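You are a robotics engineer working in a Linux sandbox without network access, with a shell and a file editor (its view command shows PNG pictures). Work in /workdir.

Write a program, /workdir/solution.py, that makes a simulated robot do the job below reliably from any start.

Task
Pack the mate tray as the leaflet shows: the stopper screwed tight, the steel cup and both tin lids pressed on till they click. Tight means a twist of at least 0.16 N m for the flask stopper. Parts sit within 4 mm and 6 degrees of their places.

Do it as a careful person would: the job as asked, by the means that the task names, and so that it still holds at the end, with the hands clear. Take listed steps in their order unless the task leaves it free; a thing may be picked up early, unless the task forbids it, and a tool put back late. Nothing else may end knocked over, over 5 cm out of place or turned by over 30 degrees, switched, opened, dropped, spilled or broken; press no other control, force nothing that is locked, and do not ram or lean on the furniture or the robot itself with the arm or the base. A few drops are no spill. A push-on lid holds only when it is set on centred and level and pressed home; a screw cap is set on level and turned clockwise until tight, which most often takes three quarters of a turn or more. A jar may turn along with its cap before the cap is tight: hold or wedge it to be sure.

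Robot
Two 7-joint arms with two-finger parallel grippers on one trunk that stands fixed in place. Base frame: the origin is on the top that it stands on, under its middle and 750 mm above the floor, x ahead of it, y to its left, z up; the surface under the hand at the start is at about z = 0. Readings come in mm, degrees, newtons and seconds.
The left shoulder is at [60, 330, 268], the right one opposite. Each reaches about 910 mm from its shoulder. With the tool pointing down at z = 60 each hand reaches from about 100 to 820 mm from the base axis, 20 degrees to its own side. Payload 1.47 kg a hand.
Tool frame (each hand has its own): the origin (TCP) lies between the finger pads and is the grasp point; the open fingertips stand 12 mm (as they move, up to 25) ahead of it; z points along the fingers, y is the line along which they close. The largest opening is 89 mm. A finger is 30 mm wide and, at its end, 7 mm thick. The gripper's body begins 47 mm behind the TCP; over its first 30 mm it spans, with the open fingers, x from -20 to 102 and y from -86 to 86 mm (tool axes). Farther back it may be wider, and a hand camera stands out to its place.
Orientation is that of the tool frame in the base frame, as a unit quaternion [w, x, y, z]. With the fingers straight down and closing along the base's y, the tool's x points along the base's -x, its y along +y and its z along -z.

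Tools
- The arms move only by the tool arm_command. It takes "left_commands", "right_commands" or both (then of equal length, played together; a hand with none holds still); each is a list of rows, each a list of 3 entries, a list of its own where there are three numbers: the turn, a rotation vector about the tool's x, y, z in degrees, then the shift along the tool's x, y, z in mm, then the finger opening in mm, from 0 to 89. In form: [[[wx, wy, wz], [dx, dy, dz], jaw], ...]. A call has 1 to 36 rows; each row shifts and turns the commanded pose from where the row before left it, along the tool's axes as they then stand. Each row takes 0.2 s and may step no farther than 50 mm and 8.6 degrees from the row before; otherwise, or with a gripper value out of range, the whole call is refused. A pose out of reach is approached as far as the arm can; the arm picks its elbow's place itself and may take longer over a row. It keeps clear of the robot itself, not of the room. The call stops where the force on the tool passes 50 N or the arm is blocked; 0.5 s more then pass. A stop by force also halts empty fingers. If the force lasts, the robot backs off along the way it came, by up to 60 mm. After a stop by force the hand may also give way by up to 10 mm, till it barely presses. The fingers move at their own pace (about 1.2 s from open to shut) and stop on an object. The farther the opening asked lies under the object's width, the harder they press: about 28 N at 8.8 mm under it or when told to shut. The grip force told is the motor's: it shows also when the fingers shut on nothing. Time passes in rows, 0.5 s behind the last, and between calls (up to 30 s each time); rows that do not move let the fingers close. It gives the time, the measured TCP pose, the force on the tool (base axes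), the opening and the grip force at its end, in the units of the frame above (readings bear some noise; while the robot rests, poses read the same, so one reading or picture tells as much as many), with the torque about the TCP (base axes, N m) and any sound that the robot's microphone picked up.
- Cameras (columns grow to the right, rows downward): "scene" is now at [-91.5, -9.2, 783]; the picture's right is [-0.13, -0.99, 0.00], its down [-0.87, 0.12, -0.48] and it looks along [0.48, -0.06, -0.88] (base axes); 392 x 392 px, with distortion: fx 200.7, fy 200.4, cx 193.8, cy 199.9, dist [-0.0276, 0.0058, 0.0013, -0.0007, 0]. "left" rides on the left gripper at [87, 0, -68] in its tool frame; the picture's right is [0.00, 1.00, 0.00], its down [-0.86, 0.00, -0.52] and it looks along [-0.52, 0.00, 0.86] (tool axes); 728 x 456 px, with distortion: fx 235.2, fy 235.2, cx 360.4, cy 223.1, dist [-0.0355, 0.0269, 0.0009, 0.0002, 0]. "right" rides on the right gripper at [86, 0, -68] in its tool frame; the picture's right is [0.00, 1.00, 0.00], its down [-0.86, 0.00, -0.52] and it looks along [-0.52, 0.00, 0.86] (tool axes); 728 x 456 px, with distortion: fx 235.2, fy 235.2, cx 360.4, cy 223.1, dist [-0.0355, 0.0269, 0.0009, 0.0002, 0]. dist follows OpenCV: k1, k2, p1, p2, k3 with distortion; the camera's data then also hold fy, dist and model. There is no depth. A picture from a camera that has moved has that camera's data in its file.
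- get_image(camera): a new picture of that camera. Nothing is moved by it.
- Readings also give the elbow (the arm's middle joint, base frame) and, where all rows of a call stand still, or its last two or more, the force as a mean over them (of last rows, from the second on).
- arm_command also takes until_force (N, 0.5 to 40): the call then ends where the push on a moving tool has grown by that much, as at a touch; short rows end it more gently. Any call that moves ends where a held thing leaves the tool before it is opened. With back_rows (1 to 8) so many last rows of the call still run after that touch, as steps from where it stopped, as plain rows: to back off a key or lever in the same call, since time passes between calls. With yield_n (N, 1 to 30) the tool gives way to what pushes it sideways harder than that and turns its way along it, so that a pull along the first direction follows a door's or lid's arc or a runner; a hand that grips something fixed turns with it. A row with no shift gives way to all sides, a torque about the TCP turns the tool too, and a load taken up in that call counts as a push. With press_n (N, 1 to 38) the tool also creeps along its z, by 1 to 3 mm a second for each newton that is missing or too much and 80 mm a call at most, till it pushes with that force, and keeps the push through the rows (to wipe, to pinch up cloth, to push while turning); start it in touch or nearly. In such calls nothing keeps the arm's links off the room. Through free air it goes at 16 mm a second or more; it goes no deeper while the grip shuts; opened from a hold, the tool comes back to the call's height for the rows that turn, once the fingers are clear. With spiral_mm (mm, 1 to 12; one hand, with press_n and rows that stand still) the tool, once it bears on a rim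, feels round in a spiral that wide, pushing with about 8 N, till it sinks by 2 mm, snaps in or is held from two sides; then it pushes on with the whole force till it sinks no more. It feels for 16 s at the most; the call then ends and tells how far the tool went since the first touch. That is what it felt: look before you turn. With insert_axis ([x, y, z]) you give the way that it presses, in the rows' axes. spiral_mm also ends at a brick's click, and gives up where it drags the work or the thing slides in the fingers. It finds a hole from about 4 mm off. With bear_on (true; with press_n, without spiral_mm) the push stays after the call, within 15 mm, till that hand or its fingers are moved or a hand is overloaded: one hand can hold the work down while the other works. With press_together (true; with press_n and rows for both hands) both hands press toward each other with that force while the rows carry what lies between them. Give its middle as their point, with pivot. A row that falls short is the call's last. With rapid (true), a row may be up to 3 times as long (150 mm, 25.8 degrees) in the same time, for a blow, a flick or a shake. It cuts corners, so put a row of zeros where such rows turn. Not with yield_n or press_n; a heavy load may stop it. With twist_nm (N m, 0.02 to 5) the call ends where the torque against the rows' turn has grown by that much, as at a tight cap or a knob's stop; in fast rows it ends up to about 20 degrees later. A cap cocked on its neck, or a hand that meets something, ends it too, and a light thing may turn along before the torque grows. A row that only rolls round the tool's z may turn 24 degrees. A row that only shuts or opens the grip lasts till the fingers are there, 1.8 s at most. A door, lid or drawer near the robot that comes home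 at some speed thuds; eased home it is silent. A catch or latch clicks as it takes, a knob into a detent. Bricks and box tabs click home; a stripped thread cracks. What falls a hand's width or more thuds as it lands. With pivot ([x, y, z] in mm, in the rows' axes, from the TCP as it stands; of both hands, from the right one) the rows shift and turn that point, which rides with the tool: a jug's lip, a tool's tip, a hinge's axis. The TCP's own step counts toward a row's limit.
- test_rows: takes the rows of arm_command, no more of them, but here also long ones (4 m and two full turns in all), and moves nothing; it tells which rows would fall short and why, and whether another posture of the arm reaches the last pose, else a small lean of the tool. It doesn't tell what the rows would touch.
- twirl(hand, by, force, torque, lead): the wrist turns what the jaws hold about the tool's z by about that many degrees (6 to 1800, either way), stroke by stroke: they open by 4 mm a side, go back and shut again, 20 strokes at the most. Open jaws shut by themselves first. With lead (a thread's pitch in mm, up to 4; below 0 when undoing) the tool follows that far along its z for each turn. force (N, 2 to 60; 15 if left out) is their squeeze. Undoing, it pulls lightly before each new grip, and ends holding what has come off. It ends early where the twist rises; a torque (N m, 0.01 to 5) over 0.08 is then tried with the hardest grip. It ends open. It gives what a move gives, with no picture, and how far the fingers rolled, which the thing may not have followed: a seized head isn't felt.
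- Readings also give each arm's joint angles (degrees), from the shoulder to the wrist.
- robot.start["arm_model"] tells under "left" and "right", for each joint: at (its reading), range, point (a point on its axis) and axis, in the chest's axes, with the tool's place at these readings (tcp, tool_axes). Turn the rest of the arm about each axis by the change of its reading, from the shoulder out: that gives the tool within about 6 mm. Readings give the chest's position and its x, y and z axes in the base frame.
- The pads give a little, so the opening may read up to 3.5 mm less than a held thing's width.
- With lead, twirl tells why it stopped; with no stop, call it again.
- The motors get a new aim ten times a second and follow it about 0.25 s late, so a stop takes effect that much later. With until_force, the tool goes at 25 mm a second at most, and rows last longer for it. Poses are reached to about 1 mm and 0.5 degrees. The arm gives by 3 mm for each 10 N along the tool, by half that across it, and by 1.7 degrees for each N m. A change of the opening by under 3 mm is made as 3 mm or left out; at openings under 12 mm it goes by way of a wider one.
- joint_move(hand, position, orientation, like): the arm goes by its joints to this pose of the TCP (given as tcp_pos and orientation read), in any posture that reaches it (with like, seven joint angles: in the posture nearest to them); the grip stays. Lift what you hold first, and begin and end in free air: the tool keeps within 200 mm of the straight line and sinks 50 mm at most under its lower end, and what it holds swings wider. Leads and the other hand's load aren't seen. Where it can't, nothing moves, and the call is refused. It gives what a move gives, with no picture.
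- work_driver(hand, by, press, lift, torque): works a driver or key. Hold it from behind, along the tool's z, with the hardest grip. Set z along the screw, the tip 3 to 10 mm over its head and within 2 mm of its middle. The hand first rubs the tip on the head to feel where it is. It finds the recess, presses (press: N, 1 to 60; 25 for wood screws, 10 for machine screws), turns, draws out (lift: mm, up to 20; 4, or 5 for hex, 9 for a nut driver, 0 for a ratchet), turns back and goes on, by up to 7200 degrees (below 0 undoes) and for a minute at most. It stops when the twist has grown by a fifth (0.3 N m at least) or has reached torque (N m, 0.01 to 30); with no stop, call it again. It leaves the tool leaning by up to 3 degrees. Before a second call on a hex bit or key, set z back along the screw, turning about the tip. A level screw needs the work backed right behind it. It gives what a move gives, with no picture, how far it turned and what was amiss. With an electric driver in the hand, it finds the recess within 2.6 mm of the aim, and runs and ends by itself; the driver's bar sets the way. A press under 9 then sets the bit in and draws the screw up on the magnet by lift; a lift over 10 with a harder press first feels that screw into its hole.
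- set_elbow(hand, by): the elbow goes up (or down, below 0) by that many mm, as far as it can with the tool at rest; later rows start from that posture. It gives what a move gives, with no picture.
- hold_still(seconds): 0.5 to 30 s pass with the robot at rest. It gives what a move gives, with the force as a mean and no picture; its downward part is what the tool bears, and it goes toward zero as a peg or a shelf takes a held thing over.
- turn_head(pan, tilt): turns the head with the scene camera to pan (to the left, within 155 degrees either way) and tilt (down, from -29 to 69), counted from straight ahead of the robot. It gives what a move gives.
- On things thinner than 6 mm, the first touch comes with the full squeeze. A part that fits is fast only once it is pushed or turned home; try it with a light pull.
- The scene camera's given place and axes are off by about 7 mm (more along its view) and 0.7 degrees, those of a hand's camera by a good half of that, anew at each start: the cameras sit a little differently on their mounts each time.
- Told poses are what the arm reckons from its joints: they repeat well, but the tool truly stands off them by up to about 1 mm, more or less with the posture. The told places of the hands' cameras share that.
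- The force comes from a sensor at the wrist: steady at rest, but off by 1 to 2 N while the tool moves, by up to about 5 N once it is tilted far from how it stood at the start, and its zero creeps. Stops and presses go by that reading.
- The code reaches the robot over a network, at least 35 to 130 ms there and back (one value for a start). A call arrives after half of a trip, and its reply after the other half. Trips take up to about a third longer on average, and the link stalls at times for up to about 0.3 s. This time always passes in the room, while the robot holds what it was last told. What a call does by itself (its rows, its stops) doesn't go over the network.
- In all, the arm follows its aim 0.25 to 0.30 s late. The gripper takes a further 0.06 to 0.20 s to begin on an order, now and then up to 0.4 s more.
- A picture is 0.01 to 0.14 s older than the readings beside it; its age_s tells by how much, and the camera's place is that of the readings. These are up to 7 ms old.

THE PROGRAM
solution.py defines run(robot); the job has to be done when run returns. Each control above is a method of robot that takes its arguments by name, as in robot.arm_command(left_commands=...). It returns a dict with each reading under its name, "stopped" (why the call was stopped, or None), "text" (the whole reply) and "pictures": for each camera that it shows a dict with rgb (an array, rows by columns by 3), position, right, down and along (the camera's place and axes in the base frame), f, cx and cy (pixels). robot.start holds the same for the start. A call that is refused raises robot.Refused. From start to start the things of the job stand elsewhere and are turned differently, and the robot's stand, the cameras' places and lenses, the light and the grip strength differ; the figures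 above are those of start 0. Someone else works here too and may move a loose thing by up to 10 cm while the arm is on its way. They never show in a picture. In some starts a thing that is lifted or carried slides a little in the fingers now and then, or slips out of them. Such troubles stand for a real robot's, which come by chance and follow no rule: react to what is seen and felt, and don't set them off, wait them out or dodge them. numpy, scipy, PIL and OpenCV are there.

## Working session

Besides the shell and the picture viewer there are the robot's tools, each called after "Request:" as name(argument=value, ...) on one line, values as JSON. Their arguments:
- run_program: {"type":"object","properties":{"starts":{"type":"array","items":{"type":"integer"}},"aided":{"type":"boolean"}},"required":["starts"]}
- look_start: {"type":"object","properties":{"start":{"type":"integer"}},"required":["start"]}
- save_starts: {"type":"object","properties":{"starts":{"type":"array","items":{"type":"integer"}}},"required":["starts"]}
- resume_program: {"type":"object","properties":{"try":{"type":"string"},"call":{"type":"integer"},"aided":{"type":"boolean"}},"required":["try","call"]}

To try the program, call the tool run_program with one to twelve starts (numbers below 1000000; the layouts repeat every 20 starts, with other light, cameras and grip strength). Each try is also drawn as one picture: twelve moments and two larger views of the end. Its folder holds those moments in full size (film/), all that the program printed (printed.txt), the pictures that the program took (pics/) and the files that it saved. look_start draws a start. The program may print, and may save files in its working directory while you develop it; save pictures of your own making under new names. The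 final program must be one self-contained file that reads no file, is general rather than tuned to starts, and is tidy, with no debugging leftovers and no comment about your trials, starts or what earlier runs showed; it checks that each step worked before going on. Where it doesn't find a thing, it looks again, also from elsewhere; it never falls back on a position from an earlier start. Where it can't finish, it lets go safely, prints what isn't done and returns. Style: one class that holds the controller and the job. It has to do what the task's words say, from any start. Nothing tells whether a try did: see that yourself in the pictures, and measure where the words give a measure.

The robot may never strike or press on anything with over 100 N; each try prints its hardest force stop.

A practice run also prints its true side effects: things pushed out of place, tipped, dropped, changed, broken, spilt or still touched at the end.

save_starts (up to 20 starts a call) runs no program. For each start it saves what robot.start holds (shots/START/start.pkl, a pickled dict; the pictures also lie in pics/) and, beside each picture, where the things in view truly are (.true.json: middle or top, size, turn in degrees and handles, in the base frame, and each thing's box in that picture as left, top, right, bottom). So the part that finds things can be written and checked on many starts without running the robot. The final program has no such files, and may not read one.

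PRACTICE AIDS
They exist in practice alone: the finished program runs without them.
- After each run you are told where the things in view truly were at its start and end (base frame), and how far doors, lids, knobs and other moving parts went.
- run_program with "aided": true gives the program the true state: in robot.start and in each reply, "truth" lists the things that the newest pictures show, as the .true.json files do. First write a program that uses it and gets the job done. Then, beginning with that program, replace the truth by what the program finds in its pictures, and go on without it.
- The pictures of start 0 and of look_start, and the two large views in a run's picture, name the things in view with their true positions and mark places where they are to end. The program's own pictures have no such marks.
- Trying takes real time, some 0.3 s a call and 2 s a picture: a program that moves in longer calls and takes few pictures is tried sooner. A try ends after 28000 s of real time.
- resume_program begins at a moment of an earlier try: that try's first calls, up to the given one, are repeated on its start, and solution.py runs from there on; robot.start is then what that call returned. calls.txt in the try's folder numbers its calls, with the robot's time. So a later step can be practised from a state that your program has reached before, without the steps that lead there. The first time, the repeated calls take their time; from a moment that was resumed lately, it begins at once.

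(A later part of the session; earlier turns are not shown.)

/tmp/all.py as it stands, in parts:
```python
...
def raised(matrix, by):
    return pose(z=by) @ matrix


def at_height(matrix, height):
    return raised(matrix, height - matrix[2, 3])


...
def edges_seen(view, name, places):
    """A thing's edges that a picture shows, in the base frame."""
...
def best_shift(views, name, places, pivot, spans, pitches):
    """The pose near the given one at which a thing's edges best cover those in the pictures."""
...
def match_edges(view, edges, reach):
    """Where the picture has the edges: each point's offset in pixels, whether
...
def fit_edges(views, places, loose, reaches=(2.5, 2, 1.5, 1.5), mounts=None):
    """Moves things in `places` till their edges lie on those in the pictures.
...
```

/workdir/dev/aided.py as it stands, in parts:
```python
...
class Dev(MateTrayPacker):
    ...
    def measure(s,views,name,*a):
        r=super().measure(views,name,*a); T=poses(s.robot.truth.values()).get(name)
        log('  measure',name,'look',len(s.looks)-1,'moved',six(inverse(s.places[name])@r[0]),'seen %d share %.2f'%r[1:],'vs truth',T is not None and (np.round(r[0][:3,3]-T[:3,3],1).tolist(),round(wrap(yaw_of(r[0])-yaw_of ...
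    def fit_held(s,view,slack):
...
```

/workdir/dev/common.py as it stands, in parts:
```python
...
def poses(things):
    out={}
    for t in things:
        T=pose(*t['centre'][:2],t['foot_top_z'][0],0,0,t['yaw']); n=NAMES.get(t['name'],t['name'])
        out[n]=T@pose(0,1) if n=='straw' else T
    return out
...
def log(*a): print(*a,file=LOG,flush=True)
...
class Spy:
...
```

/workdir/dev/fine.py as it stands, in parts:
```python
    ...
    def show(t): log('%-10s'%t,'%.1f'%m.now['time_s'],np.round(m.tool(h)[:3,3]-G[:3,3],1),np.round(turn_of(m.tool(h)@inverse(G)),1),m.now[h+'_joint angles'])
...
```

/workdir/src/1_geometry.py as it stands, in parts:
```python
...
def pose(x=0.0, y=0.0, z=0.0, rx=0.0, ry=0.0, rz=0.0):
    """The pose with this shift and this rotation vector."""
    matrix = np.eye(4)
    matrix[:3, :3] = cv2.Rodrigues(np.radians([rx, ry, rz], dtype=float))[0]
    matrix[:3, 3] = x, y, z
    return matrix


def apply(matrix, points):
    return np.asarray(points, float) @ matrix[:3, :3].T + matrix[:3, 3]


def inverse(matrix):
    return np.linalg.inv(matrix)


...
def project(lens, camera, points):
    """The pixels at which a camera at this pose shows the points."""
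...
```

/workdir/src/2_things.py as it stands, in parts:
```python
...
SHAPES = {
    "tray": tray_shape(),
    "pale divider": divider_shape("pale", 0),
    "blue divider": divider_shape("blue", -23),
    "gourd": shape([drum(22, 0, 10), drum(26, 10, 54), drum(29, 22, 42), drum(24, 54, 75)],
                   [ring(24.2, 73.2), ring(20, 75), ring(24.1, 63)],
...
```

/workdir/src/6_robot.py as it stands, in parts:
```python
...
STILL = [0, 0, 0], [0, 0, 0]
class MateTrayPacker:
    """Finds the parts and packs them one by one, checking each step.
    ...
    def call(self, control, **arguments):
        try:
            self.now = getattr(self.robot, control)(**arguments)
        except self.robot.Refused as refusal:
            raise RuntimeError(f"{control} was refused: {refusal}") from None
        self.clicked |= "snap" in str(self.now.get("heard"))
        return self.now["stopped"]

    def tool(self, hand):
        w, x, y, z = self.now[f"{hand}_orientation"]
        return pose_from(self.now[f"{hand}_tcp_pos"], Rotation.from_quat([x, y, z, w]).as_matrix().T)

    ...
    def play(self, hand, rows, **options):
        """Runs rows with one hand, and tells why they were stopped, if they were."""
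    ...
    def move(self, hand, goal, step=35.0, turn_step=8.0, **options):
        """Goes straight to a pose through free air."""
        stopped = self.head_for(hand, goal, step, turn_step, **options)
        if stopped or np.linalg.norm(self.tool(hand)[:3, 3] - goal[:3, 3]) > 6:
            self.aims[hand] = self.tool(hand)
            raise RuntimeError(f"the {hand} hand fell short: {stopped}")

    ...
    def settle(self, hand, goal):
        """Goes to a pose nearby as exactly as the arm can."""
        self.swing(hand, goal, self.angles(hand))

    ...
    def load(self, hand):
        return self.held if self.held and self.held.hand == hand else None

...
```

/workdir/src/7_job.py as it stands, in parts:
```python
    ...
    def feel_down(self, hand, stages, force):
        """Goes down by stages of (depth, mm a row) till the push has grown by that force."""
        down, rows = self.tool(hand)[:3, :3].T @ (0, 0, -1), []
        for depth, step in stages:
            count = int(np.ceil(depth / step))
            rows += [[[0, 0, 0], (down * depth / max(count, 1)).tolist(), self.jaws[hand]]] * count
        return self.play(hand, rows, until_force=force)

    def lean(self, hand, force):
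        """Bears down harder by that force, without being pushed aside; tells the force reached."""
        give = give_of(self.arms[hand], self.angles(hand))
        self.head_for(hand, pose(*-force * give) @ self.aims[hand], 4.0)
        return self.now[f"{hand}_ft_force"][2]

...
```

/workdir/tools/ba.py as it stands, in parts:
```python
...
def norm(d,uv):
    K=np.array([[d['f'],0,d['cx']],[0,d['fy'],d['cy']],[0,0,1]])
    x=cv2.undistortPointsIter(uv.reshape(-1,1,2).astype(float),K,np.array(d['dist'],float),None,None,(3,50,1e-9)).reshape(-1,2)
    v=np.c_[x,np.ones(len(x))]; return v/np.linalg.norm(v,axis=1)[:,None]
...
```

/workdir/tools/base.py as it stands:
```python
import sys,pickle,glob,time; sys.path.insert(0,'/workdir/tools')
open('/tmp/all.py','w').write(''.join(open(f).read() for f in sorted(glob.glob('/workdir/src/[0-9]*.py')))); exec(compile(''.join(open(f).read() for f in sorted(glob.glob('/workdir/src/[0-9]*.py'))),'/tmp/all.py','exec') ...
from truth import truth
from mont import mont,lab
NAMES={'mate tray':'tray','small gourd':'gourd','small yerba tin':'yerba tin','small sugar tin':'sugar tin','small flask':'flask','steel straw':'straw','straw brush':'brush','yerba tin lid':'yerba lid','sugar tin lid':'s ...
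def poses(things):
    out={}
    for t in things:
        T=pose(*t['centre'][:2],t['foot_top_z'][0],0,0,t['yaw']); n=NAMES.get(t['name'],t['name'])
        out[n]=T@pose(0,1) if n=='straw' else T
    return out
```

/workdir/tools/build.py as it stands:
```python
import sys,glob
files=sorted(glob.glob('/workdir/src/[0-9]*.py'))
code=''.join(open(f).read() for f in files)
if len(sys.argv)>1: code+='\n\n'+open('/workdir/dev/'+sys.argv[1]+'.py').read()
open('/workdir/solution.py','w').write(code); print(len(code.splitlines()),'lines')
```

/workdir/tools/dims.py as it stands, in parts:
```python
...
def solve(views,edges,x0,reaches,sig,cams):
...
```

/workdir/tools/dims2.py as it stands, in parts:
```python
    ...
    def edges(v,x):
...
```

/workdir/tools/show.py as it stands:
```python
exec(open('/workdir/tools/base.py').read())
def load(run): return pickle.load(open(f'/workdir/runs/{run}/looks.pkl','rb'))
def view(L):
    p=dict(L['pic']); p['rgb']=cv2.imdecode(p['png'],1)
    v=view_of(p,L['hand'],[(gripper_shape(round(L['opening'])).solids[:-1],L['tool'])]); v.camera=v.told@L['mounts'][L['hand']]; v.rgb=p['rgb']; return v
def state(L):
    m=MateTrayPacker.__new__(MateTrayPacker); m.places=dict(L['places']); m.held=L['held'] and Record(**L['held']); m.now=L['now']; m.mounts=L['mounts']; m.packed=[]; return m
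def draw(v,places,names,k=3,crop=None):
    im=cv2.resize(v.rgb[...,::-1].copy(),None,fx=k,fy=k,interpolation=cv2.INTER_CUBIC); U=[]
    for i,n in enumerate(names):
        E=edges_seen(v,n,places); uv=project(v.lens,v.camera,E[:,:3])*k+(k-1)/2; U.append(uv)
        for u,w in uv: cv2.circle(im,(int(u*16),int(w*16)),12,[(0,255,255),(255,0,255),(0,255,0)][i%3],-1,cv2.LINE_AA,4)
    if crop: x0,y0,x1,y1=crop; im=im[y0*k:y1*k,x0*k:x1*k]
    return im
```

```bash
cd /workdir; sed -n '/== gourd/,$p' runs/020_start30/log.txt | grep -E "^\{|measure|held|short|TROUBLE|SHIFT|^==|top of|heard|twist" | sed 's/measure //; s/ moved//; s/seen //; s/share //; s/vs truth//; s/, /,/g; s/-0\.0/0/g; s/0\.0/0/g'| cut -c1-150 | grep -v held1
```

```text
== gourd 198.6
  gourd look 26 [0.4,-0.6,0,0,0,0] 136 0.79  ([0.3,-1.1,0],0)
  gourd look 27 [-0.6,0.2,0,0,0,0] 142 0.56  ([0.3,-0.4,0],0)
  gourd look 28 [0.1,0,0,0,0,0] 126 0.60  ([0.4,-0.5,0],0)
  held0 gourd look 29 [-0.2,0.8,0,-0.3,0.2,0] 93 0.73  [1.7 0.3 0.1]
  tray look 29 [1.2,-0.8,0,0,0,0.1] 245 0.93  ([0.5,-1.1,0],1)
  held0 gourd look 30 [-0.5,0,0,0.3,0.4,0] 93 0.70  [ 0.9 -0.   0.2]
  tray look 30 [0.1,0,0,0,0,-0.1] 197 0.97  ([0.6,-1.1,0],0)
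  short by -0.1 gourd
  gourd look 31 [-0.7,-0.5,0,0,0,0] 142 0.57  ([0.3,-0.8,0],0)
== sugar tin 258.1
  sugar tin look 32 [-0.3,-0.1,0,0,0,0.4] 274 0.59  ([0.7,-0.6,0],-1)
  sugar tin look 33 [-0.9,0,0,0,0,-0.2] 264 0.61  ([1.4,0,0],-1)
  sugar tin look 34 [-1.9,0.9,0,0,0,-0.5] 259 0.34  ([3.4,0.5,0],-1)
TROUBLE sugar tin the sugar tin isn't where it was expected
  sugar tin look 36 [0.4,1.2,0,0,0,-0.8] 273 0.64  ([0.4,-1.2,0],-1)
  sugar tin look 37 [0,0.2,0,0,0,-0.3] 262 0.71  ([0.5,-1.3,0],-1)
  sugar tin look 38 [-0.1,0.3,0,0,0,0] 259 0.51  ([0.8,-1.5,0],-1)
  held0 sugar tin look 39 [-1.2,0.1,0,0.4,0.3,0.1] 219 0.60  [ 1.2  0.3 -0. ]
  tray look 39 [0.1,0.1,0,0,0,-0.1] 284 0.99  ([0.7,-1.2,0],0)
  held0 sugar tin look 40 [-0.3,-0.2,0,0,0.2,0.1] 220 0.55  [ 0.6  0.8 -0.1]
  tray look 40 [-1.0,0.1,0,0,0,0.1] 239 0.94  ([0.9,-0.2,0],0)
  short by 0 sugar tin
  sugar tin look 41 [-0.1,1.1,0,0,0,1.7] 218 0.58  ([0.3,0.6,0],-1)
== yerba tin 339.5
  yerba tin look 42 [-0.3,-0.2,0,0,0,0.7] 277 0.58  ([0.6,-1.0,0],0)
  yerba tin look 43 [-0.1,0.5,0,0,0,-1.0] 266 0.56  ([0.3,-0.6,0],-1)
  yerba tin look 44 [-0.3,0.3,0,0,0,0.6] 262 0.42  ([-0.2,-0.5,0],0)
  held0 yerba tin look 45 [-0.7,0.7,0,0.1,0.8,0.1] 237 0.45  [ 0.4 -0.5  0.1]
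  tray look 45 [0.6,-0.6,0,0,0,0] 284 0.95  ([0.2,-0.8,0],0)
  held0 yerba tin look 46 [1.4,-0.1,0,0.1,-1.1,0] 233 0.51  [-0.4 -0.8  0.7]
  tray look 46 [0.2,-0.1,0,0,0,0] 237 0.93  ([0.2,-1.0,0],0)
  short by 0.2 yerba tin
  yerba tin look 47 [0.7,0.3,0,0,0,-1.0] 236 0.65  ([0.5,-1.2,0],-1)
== sugar lid 398.6
  sugar lid look 48 [-0.1,0.4,0,0,0,0] 113 0.55  ([0.7,-0.4,0],0)
  sugar lid look 49 [0,-0.7,0,0,0,0] 113 0.75  ([0.6,-1.1,0],0)
  sugar lid look 50 [-0.1,0,0,0,0,0] 87 0.63  ([0.5,-1.1,0],0)
  held0 sugar lid look 51 [-1.2,0.4,0,0,-1.1,0] 84 0.63  [ 1.  -0.4  0.5]
  sugar lid look 52 [-1.0,-1.2,0,0,0,0] 113 0.71  ([0.5,-0.8,0],0)
  sugar lid look 53 [0.6,-0.3,0,0,0,0] 112 0.77  ([0.3,-0.1,0],0)
  sugar lid look 54 [0.4,-0.1,0,0,0,0] 81 0.84  ([0.1,0.3,0],0)
  held0 sugar lid look 55 [-0.5,0.1,0,0.1,-0.5,0] 79 0.81  [ 0.5  0.3 -0.8]
  sugar tin look 55 [0.2,-0.8,0,0,0,0] 233 0.61  ([0.4,0,0],-1)
  held0 sugar lid look 56 [0.3,0,0,0.1,0.2,0] 79 0.76  [1.  0.6 0.3]
  sugar tin look 56 [0.4,0.1,0,0,0,-0.1] 112 0.55  ([0.3,0.4,0],-1)
  short by 1.0 sugar lid
  sugar lid look 57 [0.1,-0.5,0,0,0,0] 82 0.82  ([0.8,0.6,-1.0],0)
  top of sugar lid 1.5
   #277 527.7 arm_c l 3  [306.3,-178.1,137.1] F [-0.7,2.7,19.5] Tz 0 o 0  {'heard': 'snap'} 
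== yerba lid 530.6
  yerba lid look 58 [-1.5,-0.7,0,0,0,0] 114 0.48  ([-1.2,-0.4,0],0)
  yerba lid look 59 [1.8,0.8,0,0,0,0] 112 0.54  ([0.8,-1.0,0],0)
  yerba lid look 60 [0,-0.1,0,0,0,0] 80 0.76  ([0.7,-1.0,0],0)
  held0 yerba lid look 61 [0.2,0.3,0,0,-0.5,0] 78 0.77  [ 0.4 -0.6  0.5]
  yerba tin look 61 [0.5,-0.8,0,0,0,0.8] 239 0.63  ([1.3,-0.7,0],0)
  held0 yerba lid look 62 [-0.2,-0.1,0,0.2,0.1,0] 77 0.64  [ 1.  -0.7 -0.2]
  yerba tin look 62 [0,1.0,0,0,0,1.6] 116 0.58  ([0.3,-0.7,0],2)
  short by 1.2 yerba lid
  yerba lid look 63 [-0.7,0.3,0,0,0,0] 82 0.85  ([-0.1,0.9,-1.0],0)
  top of yerba lid 1.2
   #310 580.5 arm_c l 3  [370.2,-178.8,137.1] F [-0.2,1.6,21.1] Tz 01 o 0  {'heard': 'snap'} 
== flask 582.9
  flask look 64 [-0.2,-0.1,0,0,0,0] 205 0.87  ([0.7,-0.2,0],0)
  flask look 65 [0.1,0.3,0,0,0,0] 205 0.82  ([0.4,-0.1,0],0)
  flask look 66 [-0.2,-0.1,0,0,0,0] 205 0.76  ([0.5,-0.3,0],0)
  held0 flask look 67 [-0.2,0.3,0,0.2,0,0] 182 0.76  [ 0.6 -0.9 -0. ]
  tray look 67 [0.2,0.2,0,0,0,-0.1] 171 0.94  ([0.3,-1.1,0],0)
  held0 flask look 68 [0.1,0,0,-0.1,0.2,0] 182 0.77  [ 0.5 -0.5  0. ]
  tray look 68 [0,0,0,0,0,0.1] 136 0.83  ([0.3,-1.1,0],0)
  short by 0.1 flask
  flask look 69 [0.1,-0.8,0,0,0,0] 185 0.95  ([0.4,-0.9,0],0)
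== stopper 638.6
  stopper look 70 [-0.1,0.1,0,0,0,0] 81 0.81  ([0.5,-0.8,0],0)
  stopper look 71 [-0.3,0,0,0,0,0] 90 0.76  ([0.6,-1.1,0],0)
  stopper look 72 [-0.3,0.1,0,0,0,0] 94 0.72  ([0.6,-1.4,0],0)
  held0 stopper look 73 [0.1,0.9,0,-0.2,-0.1,0] 78 0.71  [ 0.1 -0.8  0.2]
  flask look 73 [0.1,0.1,0,0,0,0] 155 0.92  ([0.3,-0.8,0],0)
  held0 stopper look 74 [-0.2,-0.3,0,0,-0.3,0] 78 0.67  [-0.1 -1.2 -0.5]
  flask look 74 [-0.1,0,0,0,0,0] 141 0.84  ([0.3,-1.0,0],0)
  short by 6.8 stopper
   #368 684.3 arm_c r 17 {'twist_nm': 0.15} [372.7,-115.6,191.0] F [0,2.4,21.9] Tz 05 o 38.0   
   #375 698.0 arm_c r 17 {'twist_nm': 0.16} [372.1,-116.0,188.9] F [-1.5,-1.7,23.5] Tz 05 o 37.2   
   #382 711.2 arm_c r 17 {'twist_nm': 0.13} [372.1,-116.0,189.0] F [-0.8,0.8,23.3] Tz 04 o 38.0   
   #389 723.9 arm_c r 17 {'twist_nm': 0.15} [372.5,-115.5,189.4] F [-0.9,0.9,23.2] Tz 05 o 37.6   
   #396 737.1 arm_c r 17 {'twist_nm': 0.13999999999999999} [372.4,-115.9,189.1] F [-0.9,0.5,22.6] Tz 04 o 38.0   
   #403 747.7 arm_c r 17 {'twist_nm': 0.13999999999999999} [372.3,-115.8,190.6] F [-0.6,-0.3,0.8] Tz 02 o 37.6 stopped in row 6 (right hand): the torq
   #409 756.2 arm_c r 24 {'twist_nm': 0.31} [372.2,-115.7,191.4] F [-1.4,-0.1,1.5] Tz 0 o 37.6 stopped in row 7 (right hand): the torque grew by the a
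  stopper look 75 [1.2,0.7,0,0,0,0] 60 0.73  ([1.3,0,1.0],0)
  top of stopper -0.3
== cup 765.7
  cup look 76 [0.4,0.8,0,0,0,0] 78 0.82  ([1.0,0,0],0)
  cup look 77 [-0.4,-0.3,0,0,0,0] 78 0.65  ([0.7,-0.4,0],0)
  cup look 78 [0.1,-0.4,0,0,0,0] 78 0.82  ([0.9,-0.8,0],0)
  held0 cup look 79 [0.4,0.4,0,0.1,0.4,0] 62 0.82  [ 0.7 -0.5  0.2]
  flask look 79 [0.7,1.2,0,0,0,0] 142 0.77  ([1.1,-0.3,0],0)
  held0 cup look 80 [-0.2,0,0,0,-0.2,0] 62 0.85  [ 0.4 -0.6 -0.3]
  flask look 80 [0.1,0,0,0,0,0] 136 0.79  ([1.0,-0.2,0],0)
  short by 1.5 cup
  cup look 81 [0.1,-0.7,0,0,0,0] 78 0.68  ([1.3,-1.9,-2.0],0)
  top of cup 1.9
   #448 813.5 arm_c r 2  [372.2,-117.4,204.2] F [0.3,-0.2,27.0] Tz 0 o 0  {'heard': 'snap'} 
== brush 816.2
  brush look 82 [1.0,-0.5,0,0,0,0] 88 0.74  ([0.6,-1.5,0],0)
  brush look 83 [-0.8,-0.4,0,0,0,0] 88 0.61  ([0.1,-0.8,0],0)
  brush look 84 [-0.5,0.2,0,0,0,0] 88 0.57  ([0.2,-0.3,0],0)
  held0 brush look 85 [-0.2,-0.1,0,-0.1,0.4,0] 73 0.85  [ 0.2 -0.4  0.3]
  tray look 85 [-0.4,0.4,0,0,0,-0.2] 250 0.88  ([0.7,-0.7,0],0)
  held0 brush look 86 [-0.2,-0.1,0,0.1,-0.2,0] 74 0.77  [ 0.5 -0.   0. ]
  tray look 86 [-0.2,-0.2,0,0,0,0] 178 0.94  ([0.5,-0.5,0],0)
  short by -0.1 brush
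  brush look 87 [-0.5,0,0,0,0,0] 88 0.62  ([0.3,0.1,0],0)
== straw 859.5
  straw look 88 [-2.7,0.2,0,0,0,0] 104 0.54  ([1.4,2.1,0],0)
  straw look 89 [3.1,-0.8,0,0,0,3.0] 103 0.50  ([1.1,-1.1,0],3)
  straw look 90 [0,-0.2,0,0,0,1.5] 107 0.55  ([0.9,-1.1,0],4)
  held0 straw look 91 [-3.6,0,0.1,0,1.5,0] 113 0.77  [ 0.5 -0.3 -0.4]
  tray look 91 [0.3,0.4,0,0,0,0] 216 0.93  ([0.9,-0.8,0],0)
  held0 straw look 92 [0.3,0,0,0,0.2,0] 113 0.85  [1.1 1.5 0.1]
  tray look 92 [0.1,-0.4,0,0,0,0.1] 143 0.96  ([0.5,-0.8,0],0)
  short by 0.1 straw
  straw look 93 [-0.1,0,0,0,0,-1.5] 103 0.55  ([0.5,-0.7,0],4)
```

```bash
cd /workdir; cat > tools/ms.sh <<'E'
#!/bin/bash
# ms.sh run from-pattern [to-pattern]
sed -n "/$2/,/${3:-^END}/p" /workdir/runs/$1/log.txt | grep -E "measure|held|short|TROUBLE|SHIFT|^==|top of|heard|twist|find|lost" | sed 's/measure //; s/ moved//; s/seen //; s/share //; s/vs truth//; s/, /,/g; s/-0\.0\b/0/g; s/\b0\.0\b/0/g'| cut -c1-${W:-150}
E
chmod +x tools/ms.sh; for s in 20 28; do tools/ms.sh 020_start$s "== sugar lid" | grep -v held1 | head -15; done
```

```text
== sugar lid 335.8
  sugar lid look 44 [0.1,0.7,0,0,0,0] 114 0.83  ([0.8,-0.4,0],0)
  sugar lid look 45 [0,0.7,0,0,0,0] 111 0.88  ([1.1,0.2,0],0)
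  sugar lid look 46 [0.5,0.4,0,0,0,0] 79 0.84  ([1.8,0.3,0],0)
  held0 sugar lid look 47 [0,0,0,-0.2,0.6,0] 78 0.73  [ 1.2  0.8 -0.8]
  sugar tin look 47 [3.3,-0.4,0,0,0,-0.3] 237 0.63  ([0.6,0.1,0],1)
  held0 sugar lid look 48 [0.2,0,0,0.1,-0.1,0] 79 0.66  [0.8 0.4 0.2]
  sugar tin look 48 [0.6,-0.7,0,0,0,0.3] 124 0.73  ([1.3,0.7,0],2)
  short by 9.4 sugar lid
TROUBLE sugar lid the sugar lid stuck 9 mm over its place
  held0 sugar lid look 50 [-0.1,0.1,0,-0.5,2.5,0] 80 0.84  [-0.3  0.5  2.5]
  sugar tin look 50 [-0.7,1.1,0,0,0,0] 248 0.61  ([0.2,0.1,0],2)
  held0 sugar lid look 51 [-0.2,0,0,0,-0.1,0] 80 0.79  [-0.   1.1  0.8]
  sugar tin look 51 [1.0,-1.1,0,0,0,0.6] 127 0.68  ([1.4,0.9,0],2)
  short by 9.3 sugar lid
== sugar lid 372.5
  sugar lid look 44 [0.5,0.6,0,0,0,0] 113 0.77  ([0,-0.1,0],0)
  sugar lid look 45 [-0.1,0,0,0,0,0] 112 0.90  ([0,0,0],0)
  sugar lid look 46 [0,0.4,0,0,0,0] 80 0.90  ([0.4,0.1,0],0)
  held0 sugar lid look 47 [-0.3,0.8,0,0.2,-0.3,0] 78 0.87  [0.3 0.3 0.2]
  sugar tin look 47 [0.2,0,0,0,0,-0.5] 228 0.54  ([-0.1,0.7,0],5)
  held0 sugar lid look 48 [0.3,-0.1,0,-0.4,0,0] 78 0.86  [-0.   1.   0.3]
  sugar tin look 48 [0,0.2,0,0,0,-5.8] 115 0.50  ([-0.3,0.7,0],-1)
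  short by 9.0 sugar lid
TROUBLE sugar lid the sugar lid stuck 9 mm over its place
  held0 sugar lid look 50 [0,0.1,0,-0.1,-0.3,0] 77 0.87  [0.  0.7 0.3]
  sugar tin look 50 [0.2,0.1,0,0,0,0.8] 228 0.54  ([-0.3,0.9,0],0)
  held0 sugar lid look 51 [0,-0.2,0,-0.6,0.1,0] 77 0.87  [-0.4  0.4  0.2]
  sugar tin look 51 [0.4,-0.6,0,0,0,-0.2] 111 0.52  ([0.3,1.3,0],0)
  short by 8.8 sugar lid
```

```bash
cd /workdir; grep -B4 -m1 "short by 9" runs/020_start28/log.txt | cut -c1-200; cat > dev/lidmap.py <<'E'
exec(open('/workdir/dev/common.py').read())
def run(robot):
    robot.start.setdefault('arm_model',pickle.load(open('/workdir/shots/0/start.pkl','rb'))['arm_model'])
    d=MateTrayPacker(Spy(robot)); L=pickle.load(open('/workdir/runs/020_start28/looks.pkl','rb'))[48]; h=L['hand']; d.jaws[h]=0
    T=d.tool(h); up=raised(T,2.5)
    for dx,dy in ((0,0),(1,0),(-1,0),(0,1),(0,-1),(1,1),(-1,-1),(1,-1),(-1,1),(2,0),(-2,0),(0,2),(0,-2)):
        d.settle(h,pose(dx,dy)@up); d.call('hold_still',seconds=0.5); F0,T0=np.array(d.now[h+'_ft_force']),np.array(d.now[h+'_ft_torque'])
        d.feel_down(h,[(7,1)],3); z=d.tool(h)[2,3]-T[2,3]; p=np.round(d.tool(h)[:2,3]-T[:2,3],1)
        if z>-2:
            d.lean(h,8); d.play(h,[[*STILL,0]]*2); F,Q=np.array(d.now[h+'_ft_force'])-F0,np.array(d.now[h+'_ft_torque'])-T0
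            Q=Q*1000-np.cross((0,0,-40),F)
            log('MAP',dx,dy,p,'z %.1f -> %.1f'%(z,d.tool(h)[2,3]-T[2,3]),np.round(F,1),'contact',np.round(np.array([-Q[1],Q[0]])/F[2]))
            d.lean(h,-8)
        else: log('MAP',dx,dy,p,'z %.1f IN'%z)
        d.move(h,at_height(d.aims[h],up[2,3]),5)
        d.robot.get_image(camera=h); t=d.robot.truth; log('MAP    tin',t['small sugar tin']['centre'],'lid',t['sugar tin lid']['centre'],t['sugar tin lid']['tilt'])
E
python3 tools/build.py lidmap
```

```text
  held1 sugar lid look 48 moved [5.2, 0.1, 4.7, 0.0, -12.6, 0.0] seen 77 share 0.61 vs truth [ 0.9  1.8 -3.6]
  measure sugar tin look 48 moved [-0.0, 0.2, 0.0, 0.0, 0.0, -5.8] seen 115 share 0.50 vs truth ([-0.3, 0.7, -0.0], -1)
   #226 407.5 joint l   [378.0, 163.8, 141.5] F [0.4, -0.3, -0.7] Tz 0.01 o 16.0   [29, -14, -1, 147, 0, 47, -116]
   #227 409.5 arm_c l 17 {'until_force': 4} [378.4, 163.9, 135.4] F [0.5, -0.4, -0.4] Tz 0.01 o 16.0 stopped in row 7 (left hand): touch  
  short by 9.0 sugar lid
1192 lines
```

Request:
resume_program(try="runs/020_start28", call=227, aided=true)

```text
start 28: the program ran to its end; ended at 503 s after 95 calls; force stops 0; side effects: mate sugar lid is still touched; picture: runs/021_start28/film.png
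truly, at the start (base frame, mm): mate tray middle [412.0, 177.0, 22.0], turned -96.0 degrees; pale divider middle [209.0, 252.0, 29.0], turned -79.0 degrees; blue divider middle [249.0, 260.0, 29.0], turned -79.0 degrees; small gourd middle [427.0, 481.0, 38.0], turned -130.0 degrees; small yerba tin middle [255.0, 78.0, 44.0], turned 3.0 degrees; small sugar tin middle [356.0, -293.0, 44.0], turned 51.0 degrees; small flask middle [478.0, 8.0, 76.0], turned -18.0 degrees; steel straw middle [456.0, -132.0, 86.0], turned -101.0 degrees; straw brush middle [448.0, -185.0, 70.0], turned -101.0 degrees; yerba tin lid middle [309.0, -84.0, 14.0], turned -97.0 degrees; sugar tin lid middle [281.0, -168.0, 14.0], turned -70.0 degrees; flask stopper middle [170.0, -24.0, 14.0], turned -30.0 degrees; steel cup middle [345.0, 332.0, 18.0], turned -123.0 degrees; leaflet middle [639.0, 50.0, 133.0], turned -90.0 degrees; cracker box middle [655.0, 530.0, 53.0], turned -83.0 degrees; drilled block middle [452.0, -159.0, 20.0], turned -101.0 degrees
truly, at the end (base frame, mm): mate tray middle [412.0, 177.0, 22.0], turned -96.0 degrees; pale divider middle [414.0, 193.0, 31.0], turned 84.0 degrees; blue divider middle [414.0, 193.0, 31.0], turned -6.0 degrees; small gourd middle [384.0, 227.0, 46.0], turned -125.0 degrees; small yerba tin middle [441.0, 158.0, 52.0], turned 85.0 degrees; small sugar tin middle [378.0, 165.0, 52.0], turned 82.0 degrees; small flask middle [478.0, 8.0, 76.0], turned -18.0 degrees; steel straw middle [456.0, -132.0, 86.0], turned -101.0 degrees; straw brush middle [448.0, -185.0, 70.0], turned -101.0 degrees; yerba tin lid middle [309.0, -84.0, 14.0], turned -97.0 degrees; sugar tin lid middle [378.0, 162.0, 112.0], turned -66.0 degrees; flask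 stopper middle [170.0, -24.0, 14.0], turned -30.0 degrees; steel cup middle [345.0, 332.0, 18.0], turned -123.0 degrees; divider stand middle [228.0, 255.0, 9.0], turned -80.0 degrees; leaflet middle [639.0, 50.0, 133.0], turned -90.0 degrees; drilled block middle [452.0, -159.0, 20.0], turned -101.0 degrees
```

```bash
cd /workdir; grep MAP runs/021_start28/log.txt | paste - - | cut -c1-200
```

```text
MAP 0 0 [ 0.1 -0.2] z -4.3 IN	MAP    tin [378.0, 164.0, 52.0] lid [378.0, 164.0, 111.0] 0
MAP 1 0 [1.1 0. ] z 0.3 -> -4.4 [ 0.6 -0.4 -0.1] contact [ 140. -360.]	MAP    tin [378.0, 164.0, 52.0] lid [379.0, 163.0, 112.0] 2
MAP -1 0 [-0.6  0.1] z -4.6 IN	MAP    tin [378.0, 164.0, 52.0] lid [378.0, 164.0, 112.0] 1
MAP 0 1 [0.6 0.7] z -1.0 -> -5.3 [ 0.7 -0.4  0.2] contact [-240.  180.]	MAP    tin [378.0, 164.0, 52.0] lid [378.0, 165.0, 111.0] 2
MAP 0 -1 [ 0.1 -1.3] z 0.7 -> -3.9 [ 0.7  0.2 -0.2] contact [240. 190.]	MAP    tin [378.0, 164.0, 52.0] lid [379.0, 162.0, 111.0] 2
MAP 1 1 [1.6 0.5] z 1.4 -> -3.4 [ 0.4 -0.6 -0.1] contact [  60. -540.]	MAP    tin [378.0, 164.0, 52.0] lid [379.0, 164.0, 112.0] 2
MAP -1 -1 [-0.4 -1. ] z 1.0 -> 0.2 [ 0.4 -0.1  6.3] contact [-7. 29.]	MAP    tin [378.0, 164.0, 52.0] lid [377.0, 163.0, 112.0] 0
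MAP 1 -1 [ 1.4 -1.1] z 0.4 -> 0.2 [0.1 0.6 8.3] contact [-10.  15.]	MAP    tin [378.0, 164.0, 52.0] lid [379.0, 163.0, 111.0] 1
MAP -1 1 [-0.8  0.9] z -4.2 IN	MAP    tin [378.0, 164.0, 52.0] lid [377.0, 165.0, 112.0] 1
MAP 2 0 [ 2.4 -0.5] z 0.2 -> -0.1 [1.3 0.6 6.4] contact [-32.   7.]	MAP    tin [378.0, 164.0, 52.0] lid [380.0, 164.0, 111.0] 1
MAP -2 0 [-1.4 -0.6] z 0.4 -> -1.3 [ 0.4 -0.7  3.9] contact [24. 17.]	MAP    tin [378.0, 164.0, 52.0] lid [377.0, 164.0, 112.0] 3
MAP 0 2 [-0.2  2.1] z 1.3 -> -1.1 [ 0.6 -0.6  3.7] contact [ 31. -18.]	MAP    tin [378.0, 164.0, 52.0] lid [379.0, 166.0, 112.0] 1
MAP 0 -2 [ 0.5 -2.3] z 0.3 -> 0.1 [ 0.7 -1.2  6. ] contact [-3. 13.]	MAP    tin [378.0, 165.0, 52.0] lid [378.0, 162.0, 112.0] 0
```

```bash
cd /workdir; cat > tools/t_edges.py <<'E'
exec(open('/workdir/tools/show.py').read())
import copy
# per-edge residuals after a fit started at the truth
runs=sys.argv[2:]; names=sys.argv[1].split(',')
acc={}
for run in runs:
  for i,L in enumerate(load(run)):
    if i<8: continue
    P=poses(L['truth'].values()); v=None
    for n in names:
        if n not in P or np.linalg.norm(L['tool'][:3,3]-P[n][:3,3])>300 or L['step']!=n and n!='tray' : continue
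        v=v or view(L); places={**L['places'],n:P[n]}; M=SHAPES[n]
        if L['held']: places[L['held']['name']]=P[n] if L['held']['name']==n else L['tool']@L['held']['pose']
        places[n]=best_shift([v],n,places,P[n],(1.6,1.6,0,0,0,0),(.8,.8,1,1,1,1))
        fit_edges([v],places,{n:(P[n],(1,1,0,0,0,1 if M.repeat else 0))})
        E,Fl=M.edges,M.flanks
        for k in range(len(E)+len(Fl)):
            M.edges,M.flanks=([E[k]],[]) if k<len(E) else ([E[0][:0]],[Fl[k-len(E)]])
            e=edges_seen(v,n,places)
            if len(e)>3:
                off,found,g=match_edges(v,e,2.5); loc=apply(inverse(places[n]),e[:,:3]); rad=loc*(1,1,0); rad/=np.linalg.norm(rad,axis=1)[:,None]+1e-9
                A=np.c_[(g*(rad@places[n][:3,:3].T)).sum(1),g[:,2]]
                acc.setdefault((n,k),[]).append(np.c_[off,found,A])
        M.edges,M.flanks=E,Fl
for (n,k),D in sorted(acc.items()):
    D=np.vstack(D); f=D[:,1]>0; A,y=D[f,2:],D[f,0]; x=np.zeros(2)
    for sc in (2,1,.5,.4,.4): w=1/(1+((y-A@x)/sc)**2); x=np.linalg.solve((A.T*w)@A+np.eye(2)*len(y)*.003,(A.T*w)@y)
    M=SHAPES[n]; d=('r%.1f z%.1f'%(np.hypot(*M.edges[k][0,:2]),M.edges[k][0,2])) if k<len(M.edges) else str(M.flanks[k-len(M.edges)])
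    print('%-10s %-26s n%5d found %.2f conf %.2f -> dr %.2f dz %.2f conf %.2f'%(n,d,len(D),f.mean(),(f&(abs(D[:,0])<.8)).mean(),*x,(abs(y-A@x)<.8).sum()/len(D)))
E
python3 tools/t_edges.py "gourd,sugar tin,yerba tin,sugar lid,yerba lid,flask,stopper,cup,brush,straw" 020_start20 020_start28 020_start30 014_start0
```

```text
brush      r5.8 z127.0                n  155 found 0.70 conf 0.37 -> dr 0.54 dz -0.16 conf 0.56
brush      r6.0 z73.0                 n   99 found 0.97 conf 0.73 -> dr 0.51 dz 1.02 conf 0.90
brush      r5.7 z40.0                 n  171 found 0.98 conf 0.62 -> dr 0.58 dz -0.60 conf 0.87
brush      r5.5 z2.0                  n   35 found 0.94 conf 0.80 -> dr 0.47 dz 1.10 conf 0.91
brush      (6.2, 73, 6.2, 126)        n  204 found 0.99 conf 0.74 -> dr 0.35 dz -0.00 conf 0.92
brush      (5.8, 2, 5.8, 40)          n   72 found 0.99 conf 0.96 -> dr 0.31 dz 0.00 conf 0.97
cup        r26.4 z35.0                n  494 found 0.96 conf 0.86 -> dr -0.02 dz -0.02 conf 0.86
cup        (27.3, 1, 27.3, 33)        n  151 found 0.79 conf 0.42 -> dr 0.20 dz 0.00 conf 0.52
flask      r24.1 z151.6               n  371 found 0.95 conf 0.68 -> dr -0.18 dz 0.31 conf 0.78
flask      r29.1 z128.0               n  248 found 0.93 conf 0.83 -> dr -0.02 dz -0.10 conf 0.84
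flask      r29.1 z1.7                 n  164 found 0.96 conf 0.82 -> dr 0.08 dz -0.23 conf 0.86
flask      (29, 3, 29, 127)           n  550 found 0.97 conf 0.84 -> dr 0.07 dz -0.00 conf 0.83
gourd      r24.2 z73.2                n  689 found 0.56 conf 0.27 -> dr -0.36 dz 1.64 conf 0.40
gourd      r20.0 z75.0                n  792 found 0.90 conf 0.68 -> dr -0.02 dz 0.18 conf 0.70
gourd      r24.1 z63.0                n  437 found 0.80 conf 0.67 -> dr 0.01 dz -0.17 conf 0.67
gourd      (28.8, 28, 28.3, 42)       n  144 found 0.95 conf 0.34 -> dr 0.05 dz 0.00 conf 0.34
gourd      (28, 44, 24.5, 61)         n  106 found 0.80 conf 0.34 -> dr -0.48 dz -0.10 conf 0.58
stopper    r18.6 z26.6                n  330 found 0.74 conf 0.61 -> dr 0.13 dz -0.29 conf 0.64
stopper    r8.1 z28.4                 n  180 found 1.00 conf 1.00 -> dr -0.04 dz 0.07 conf 1.00
stopper    r14.3 z0.5                 n   70 found 0.84 conf 0.79 -> dr 0.37 dz 0.89 conf 0.81
stopper    r18.6 z12.5                n  129 found 0.73 conf 0.57 -> dr -0.03 dz -0.36 conf 0.58
straw      r5.8 z116.5                n  122 found 0.78 conf 0.57 -> dr 0.04 dz 0.08 conf 0.56
straw      r5.8 z98.5                 n   93 found 0.82 conf 0.41 -> dr -0.47 dz -0.49 conf 0.44
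straw      r5.5 z40.0                 n  153 found 0.73 conf 0.34 -> dr 0.28 dz -1.21 conf 0.39
straw      r5.5 z1.0                  n   39 found 0.97 conf 0.56 -> dr 0.55 dz 1.23 conf 0.67
straw      (5.8, 99, 5.8, 116)        n   60 found 0.87 conf 0.63 -> dr -0.06 dz 0.00 conf 0.67
straw      (3.5, 42, 3.5, 97)         n  296 found 0.90 conf 0.66 -> dr 0.00 dz 0.00 conf 0.66
straw      (3.5, 118, 3.5, 138)       n  106 found 0.89 conf 0.68 -> dr -0.06 dz -0.00 conf 0.67
straw      (5.8, 1, 5.8, 40)          n   94 found 1.00 conf 0.81 -> dr 0.14 dz 0.00 conf 0.84
sugar lid  r28.4 z11.6                n 1624 found 0.90 conf 0.73 -> dr 0.07 dz 0.14 conf 0.74
sugar lid  r8.0 z25.2                 n  543 found 0.81 conf 0.54 -> dr 0.03 dz 0.24 conf 0.57
sugar lid  r28.5 z0.6                 n 1133 found 0.93 conf 0.74 -> dr 0.14 dz 0.11 conf 0.76
sugar tin  r25.5 z86.7                n 1230 found 0.90 conf 0.57 -> dr -0.05 dz 0.16 conf 0.60
sugar tin  r23.5 z88.4                n 1122 found 0.78 conf 0.34 -> dr 0.37 dz -0.34 conf 0.44
sugar tin  r28.7 z77.8                n  828 found 0.82 conf 0.58 -> dr -0.05 dz 0.02 conf 0.58
sugar tin  r28.5 z1.0                 n  554 found 0.93 conf 0.71 -> dr 0.16 dz -0.55 conf 0.77
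sugar tin  r28.5 z48.5                n  487 found 0.85 conf 0.47 -> dr 0.04 dz 1.83 conf 0.64
sugar tin  r28.5 z48.5                n  248 found 0.90 conf 0.54 -> dr 0.04 dz 1.66 conf 0.65
sugar tin  (28.5, 2, 28.5, 77)        n  962 found 0.90 conf 0.55 -> dr 0.05 dz 0.00 conf 0.56
yerba lid  r28.4 z11.6                n  296 found 0.91 conf 0.60 -> dr -0.02 dz 0.09 conf 0.60
yerba lid  r8.0 z25.2                 n  100 found 0.57 conf 0.31 -> dr -0.00 dz -0.07 conf 0.33
yerba lid  r28.5 z0.6                 n  178 found 0.82 conf 0.53 -> dr -0.11 dz -0.33 conf 0.54
yerba tin  r25.5 z86.7                n  997 found 0.86 conf 0.40 -> dr -0.04 dz 0.35 conf 0.50
yerba tin  r23.5 z88.4                n  918 found 0.90 conf 0.45 -> dr 0.18 dz -0.51 conf 0.63
yerba tin  r28.7 z77.8                n  657 found 0.79 conf 0.54 -> dr -0.03 dz -0.02 conf 0.54
yerba tin  r28.5 z1.0                 n  441 found 0.88 conf 0.56 -> dr 0.19 dz -0.15 conf 0.61
yerba tin  r28.5 z48.5                n  676 found 0.83 conf 0.39 -> dr 0.07 dz 1.71 conf 0.61
yerba tin  (28.5, 2, 28.5, 77)        n  807 found 0.86 conf 0.44 -> dr 0.06 dz 0.00 conf 0.45
```

```bash
cd /workdir; cat > /tmp/o.py <<'E'
exec(open('/workdir/tools/show.py').read())
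Ls=load('020_start30'); out=[]
for i,n in ((27,'gourd'),(33,'sugar tin'),(34,'sugar tin'),(44,'yerba tin'),(56,'sugar tin'),(89,'straw')):
    L=Ls[i]; v=view(L); P=poses(L['truth'].values()); pl={**L['places'],n:P[n]}
    if L['held']: pl[L['held']['name']]=L['tool']@L['held']['pose']
    u=project(v.lens,v.camera,apply(P[n],(0,0,SHAPES[n].high[2]*.7))); x0,y0=int(u[0])-80,max(int(u[1])-85,0)
    out.append(draw(v,pl,[n],3,(x0,y0,x0+160,y0+170)))
cv2.imwrite('v/a.png',np.vstack([np.hstack(out[:3]),np.hstack(out[3:])]))
E
python3 /tmp/o.py
```

```text
(no output)
```

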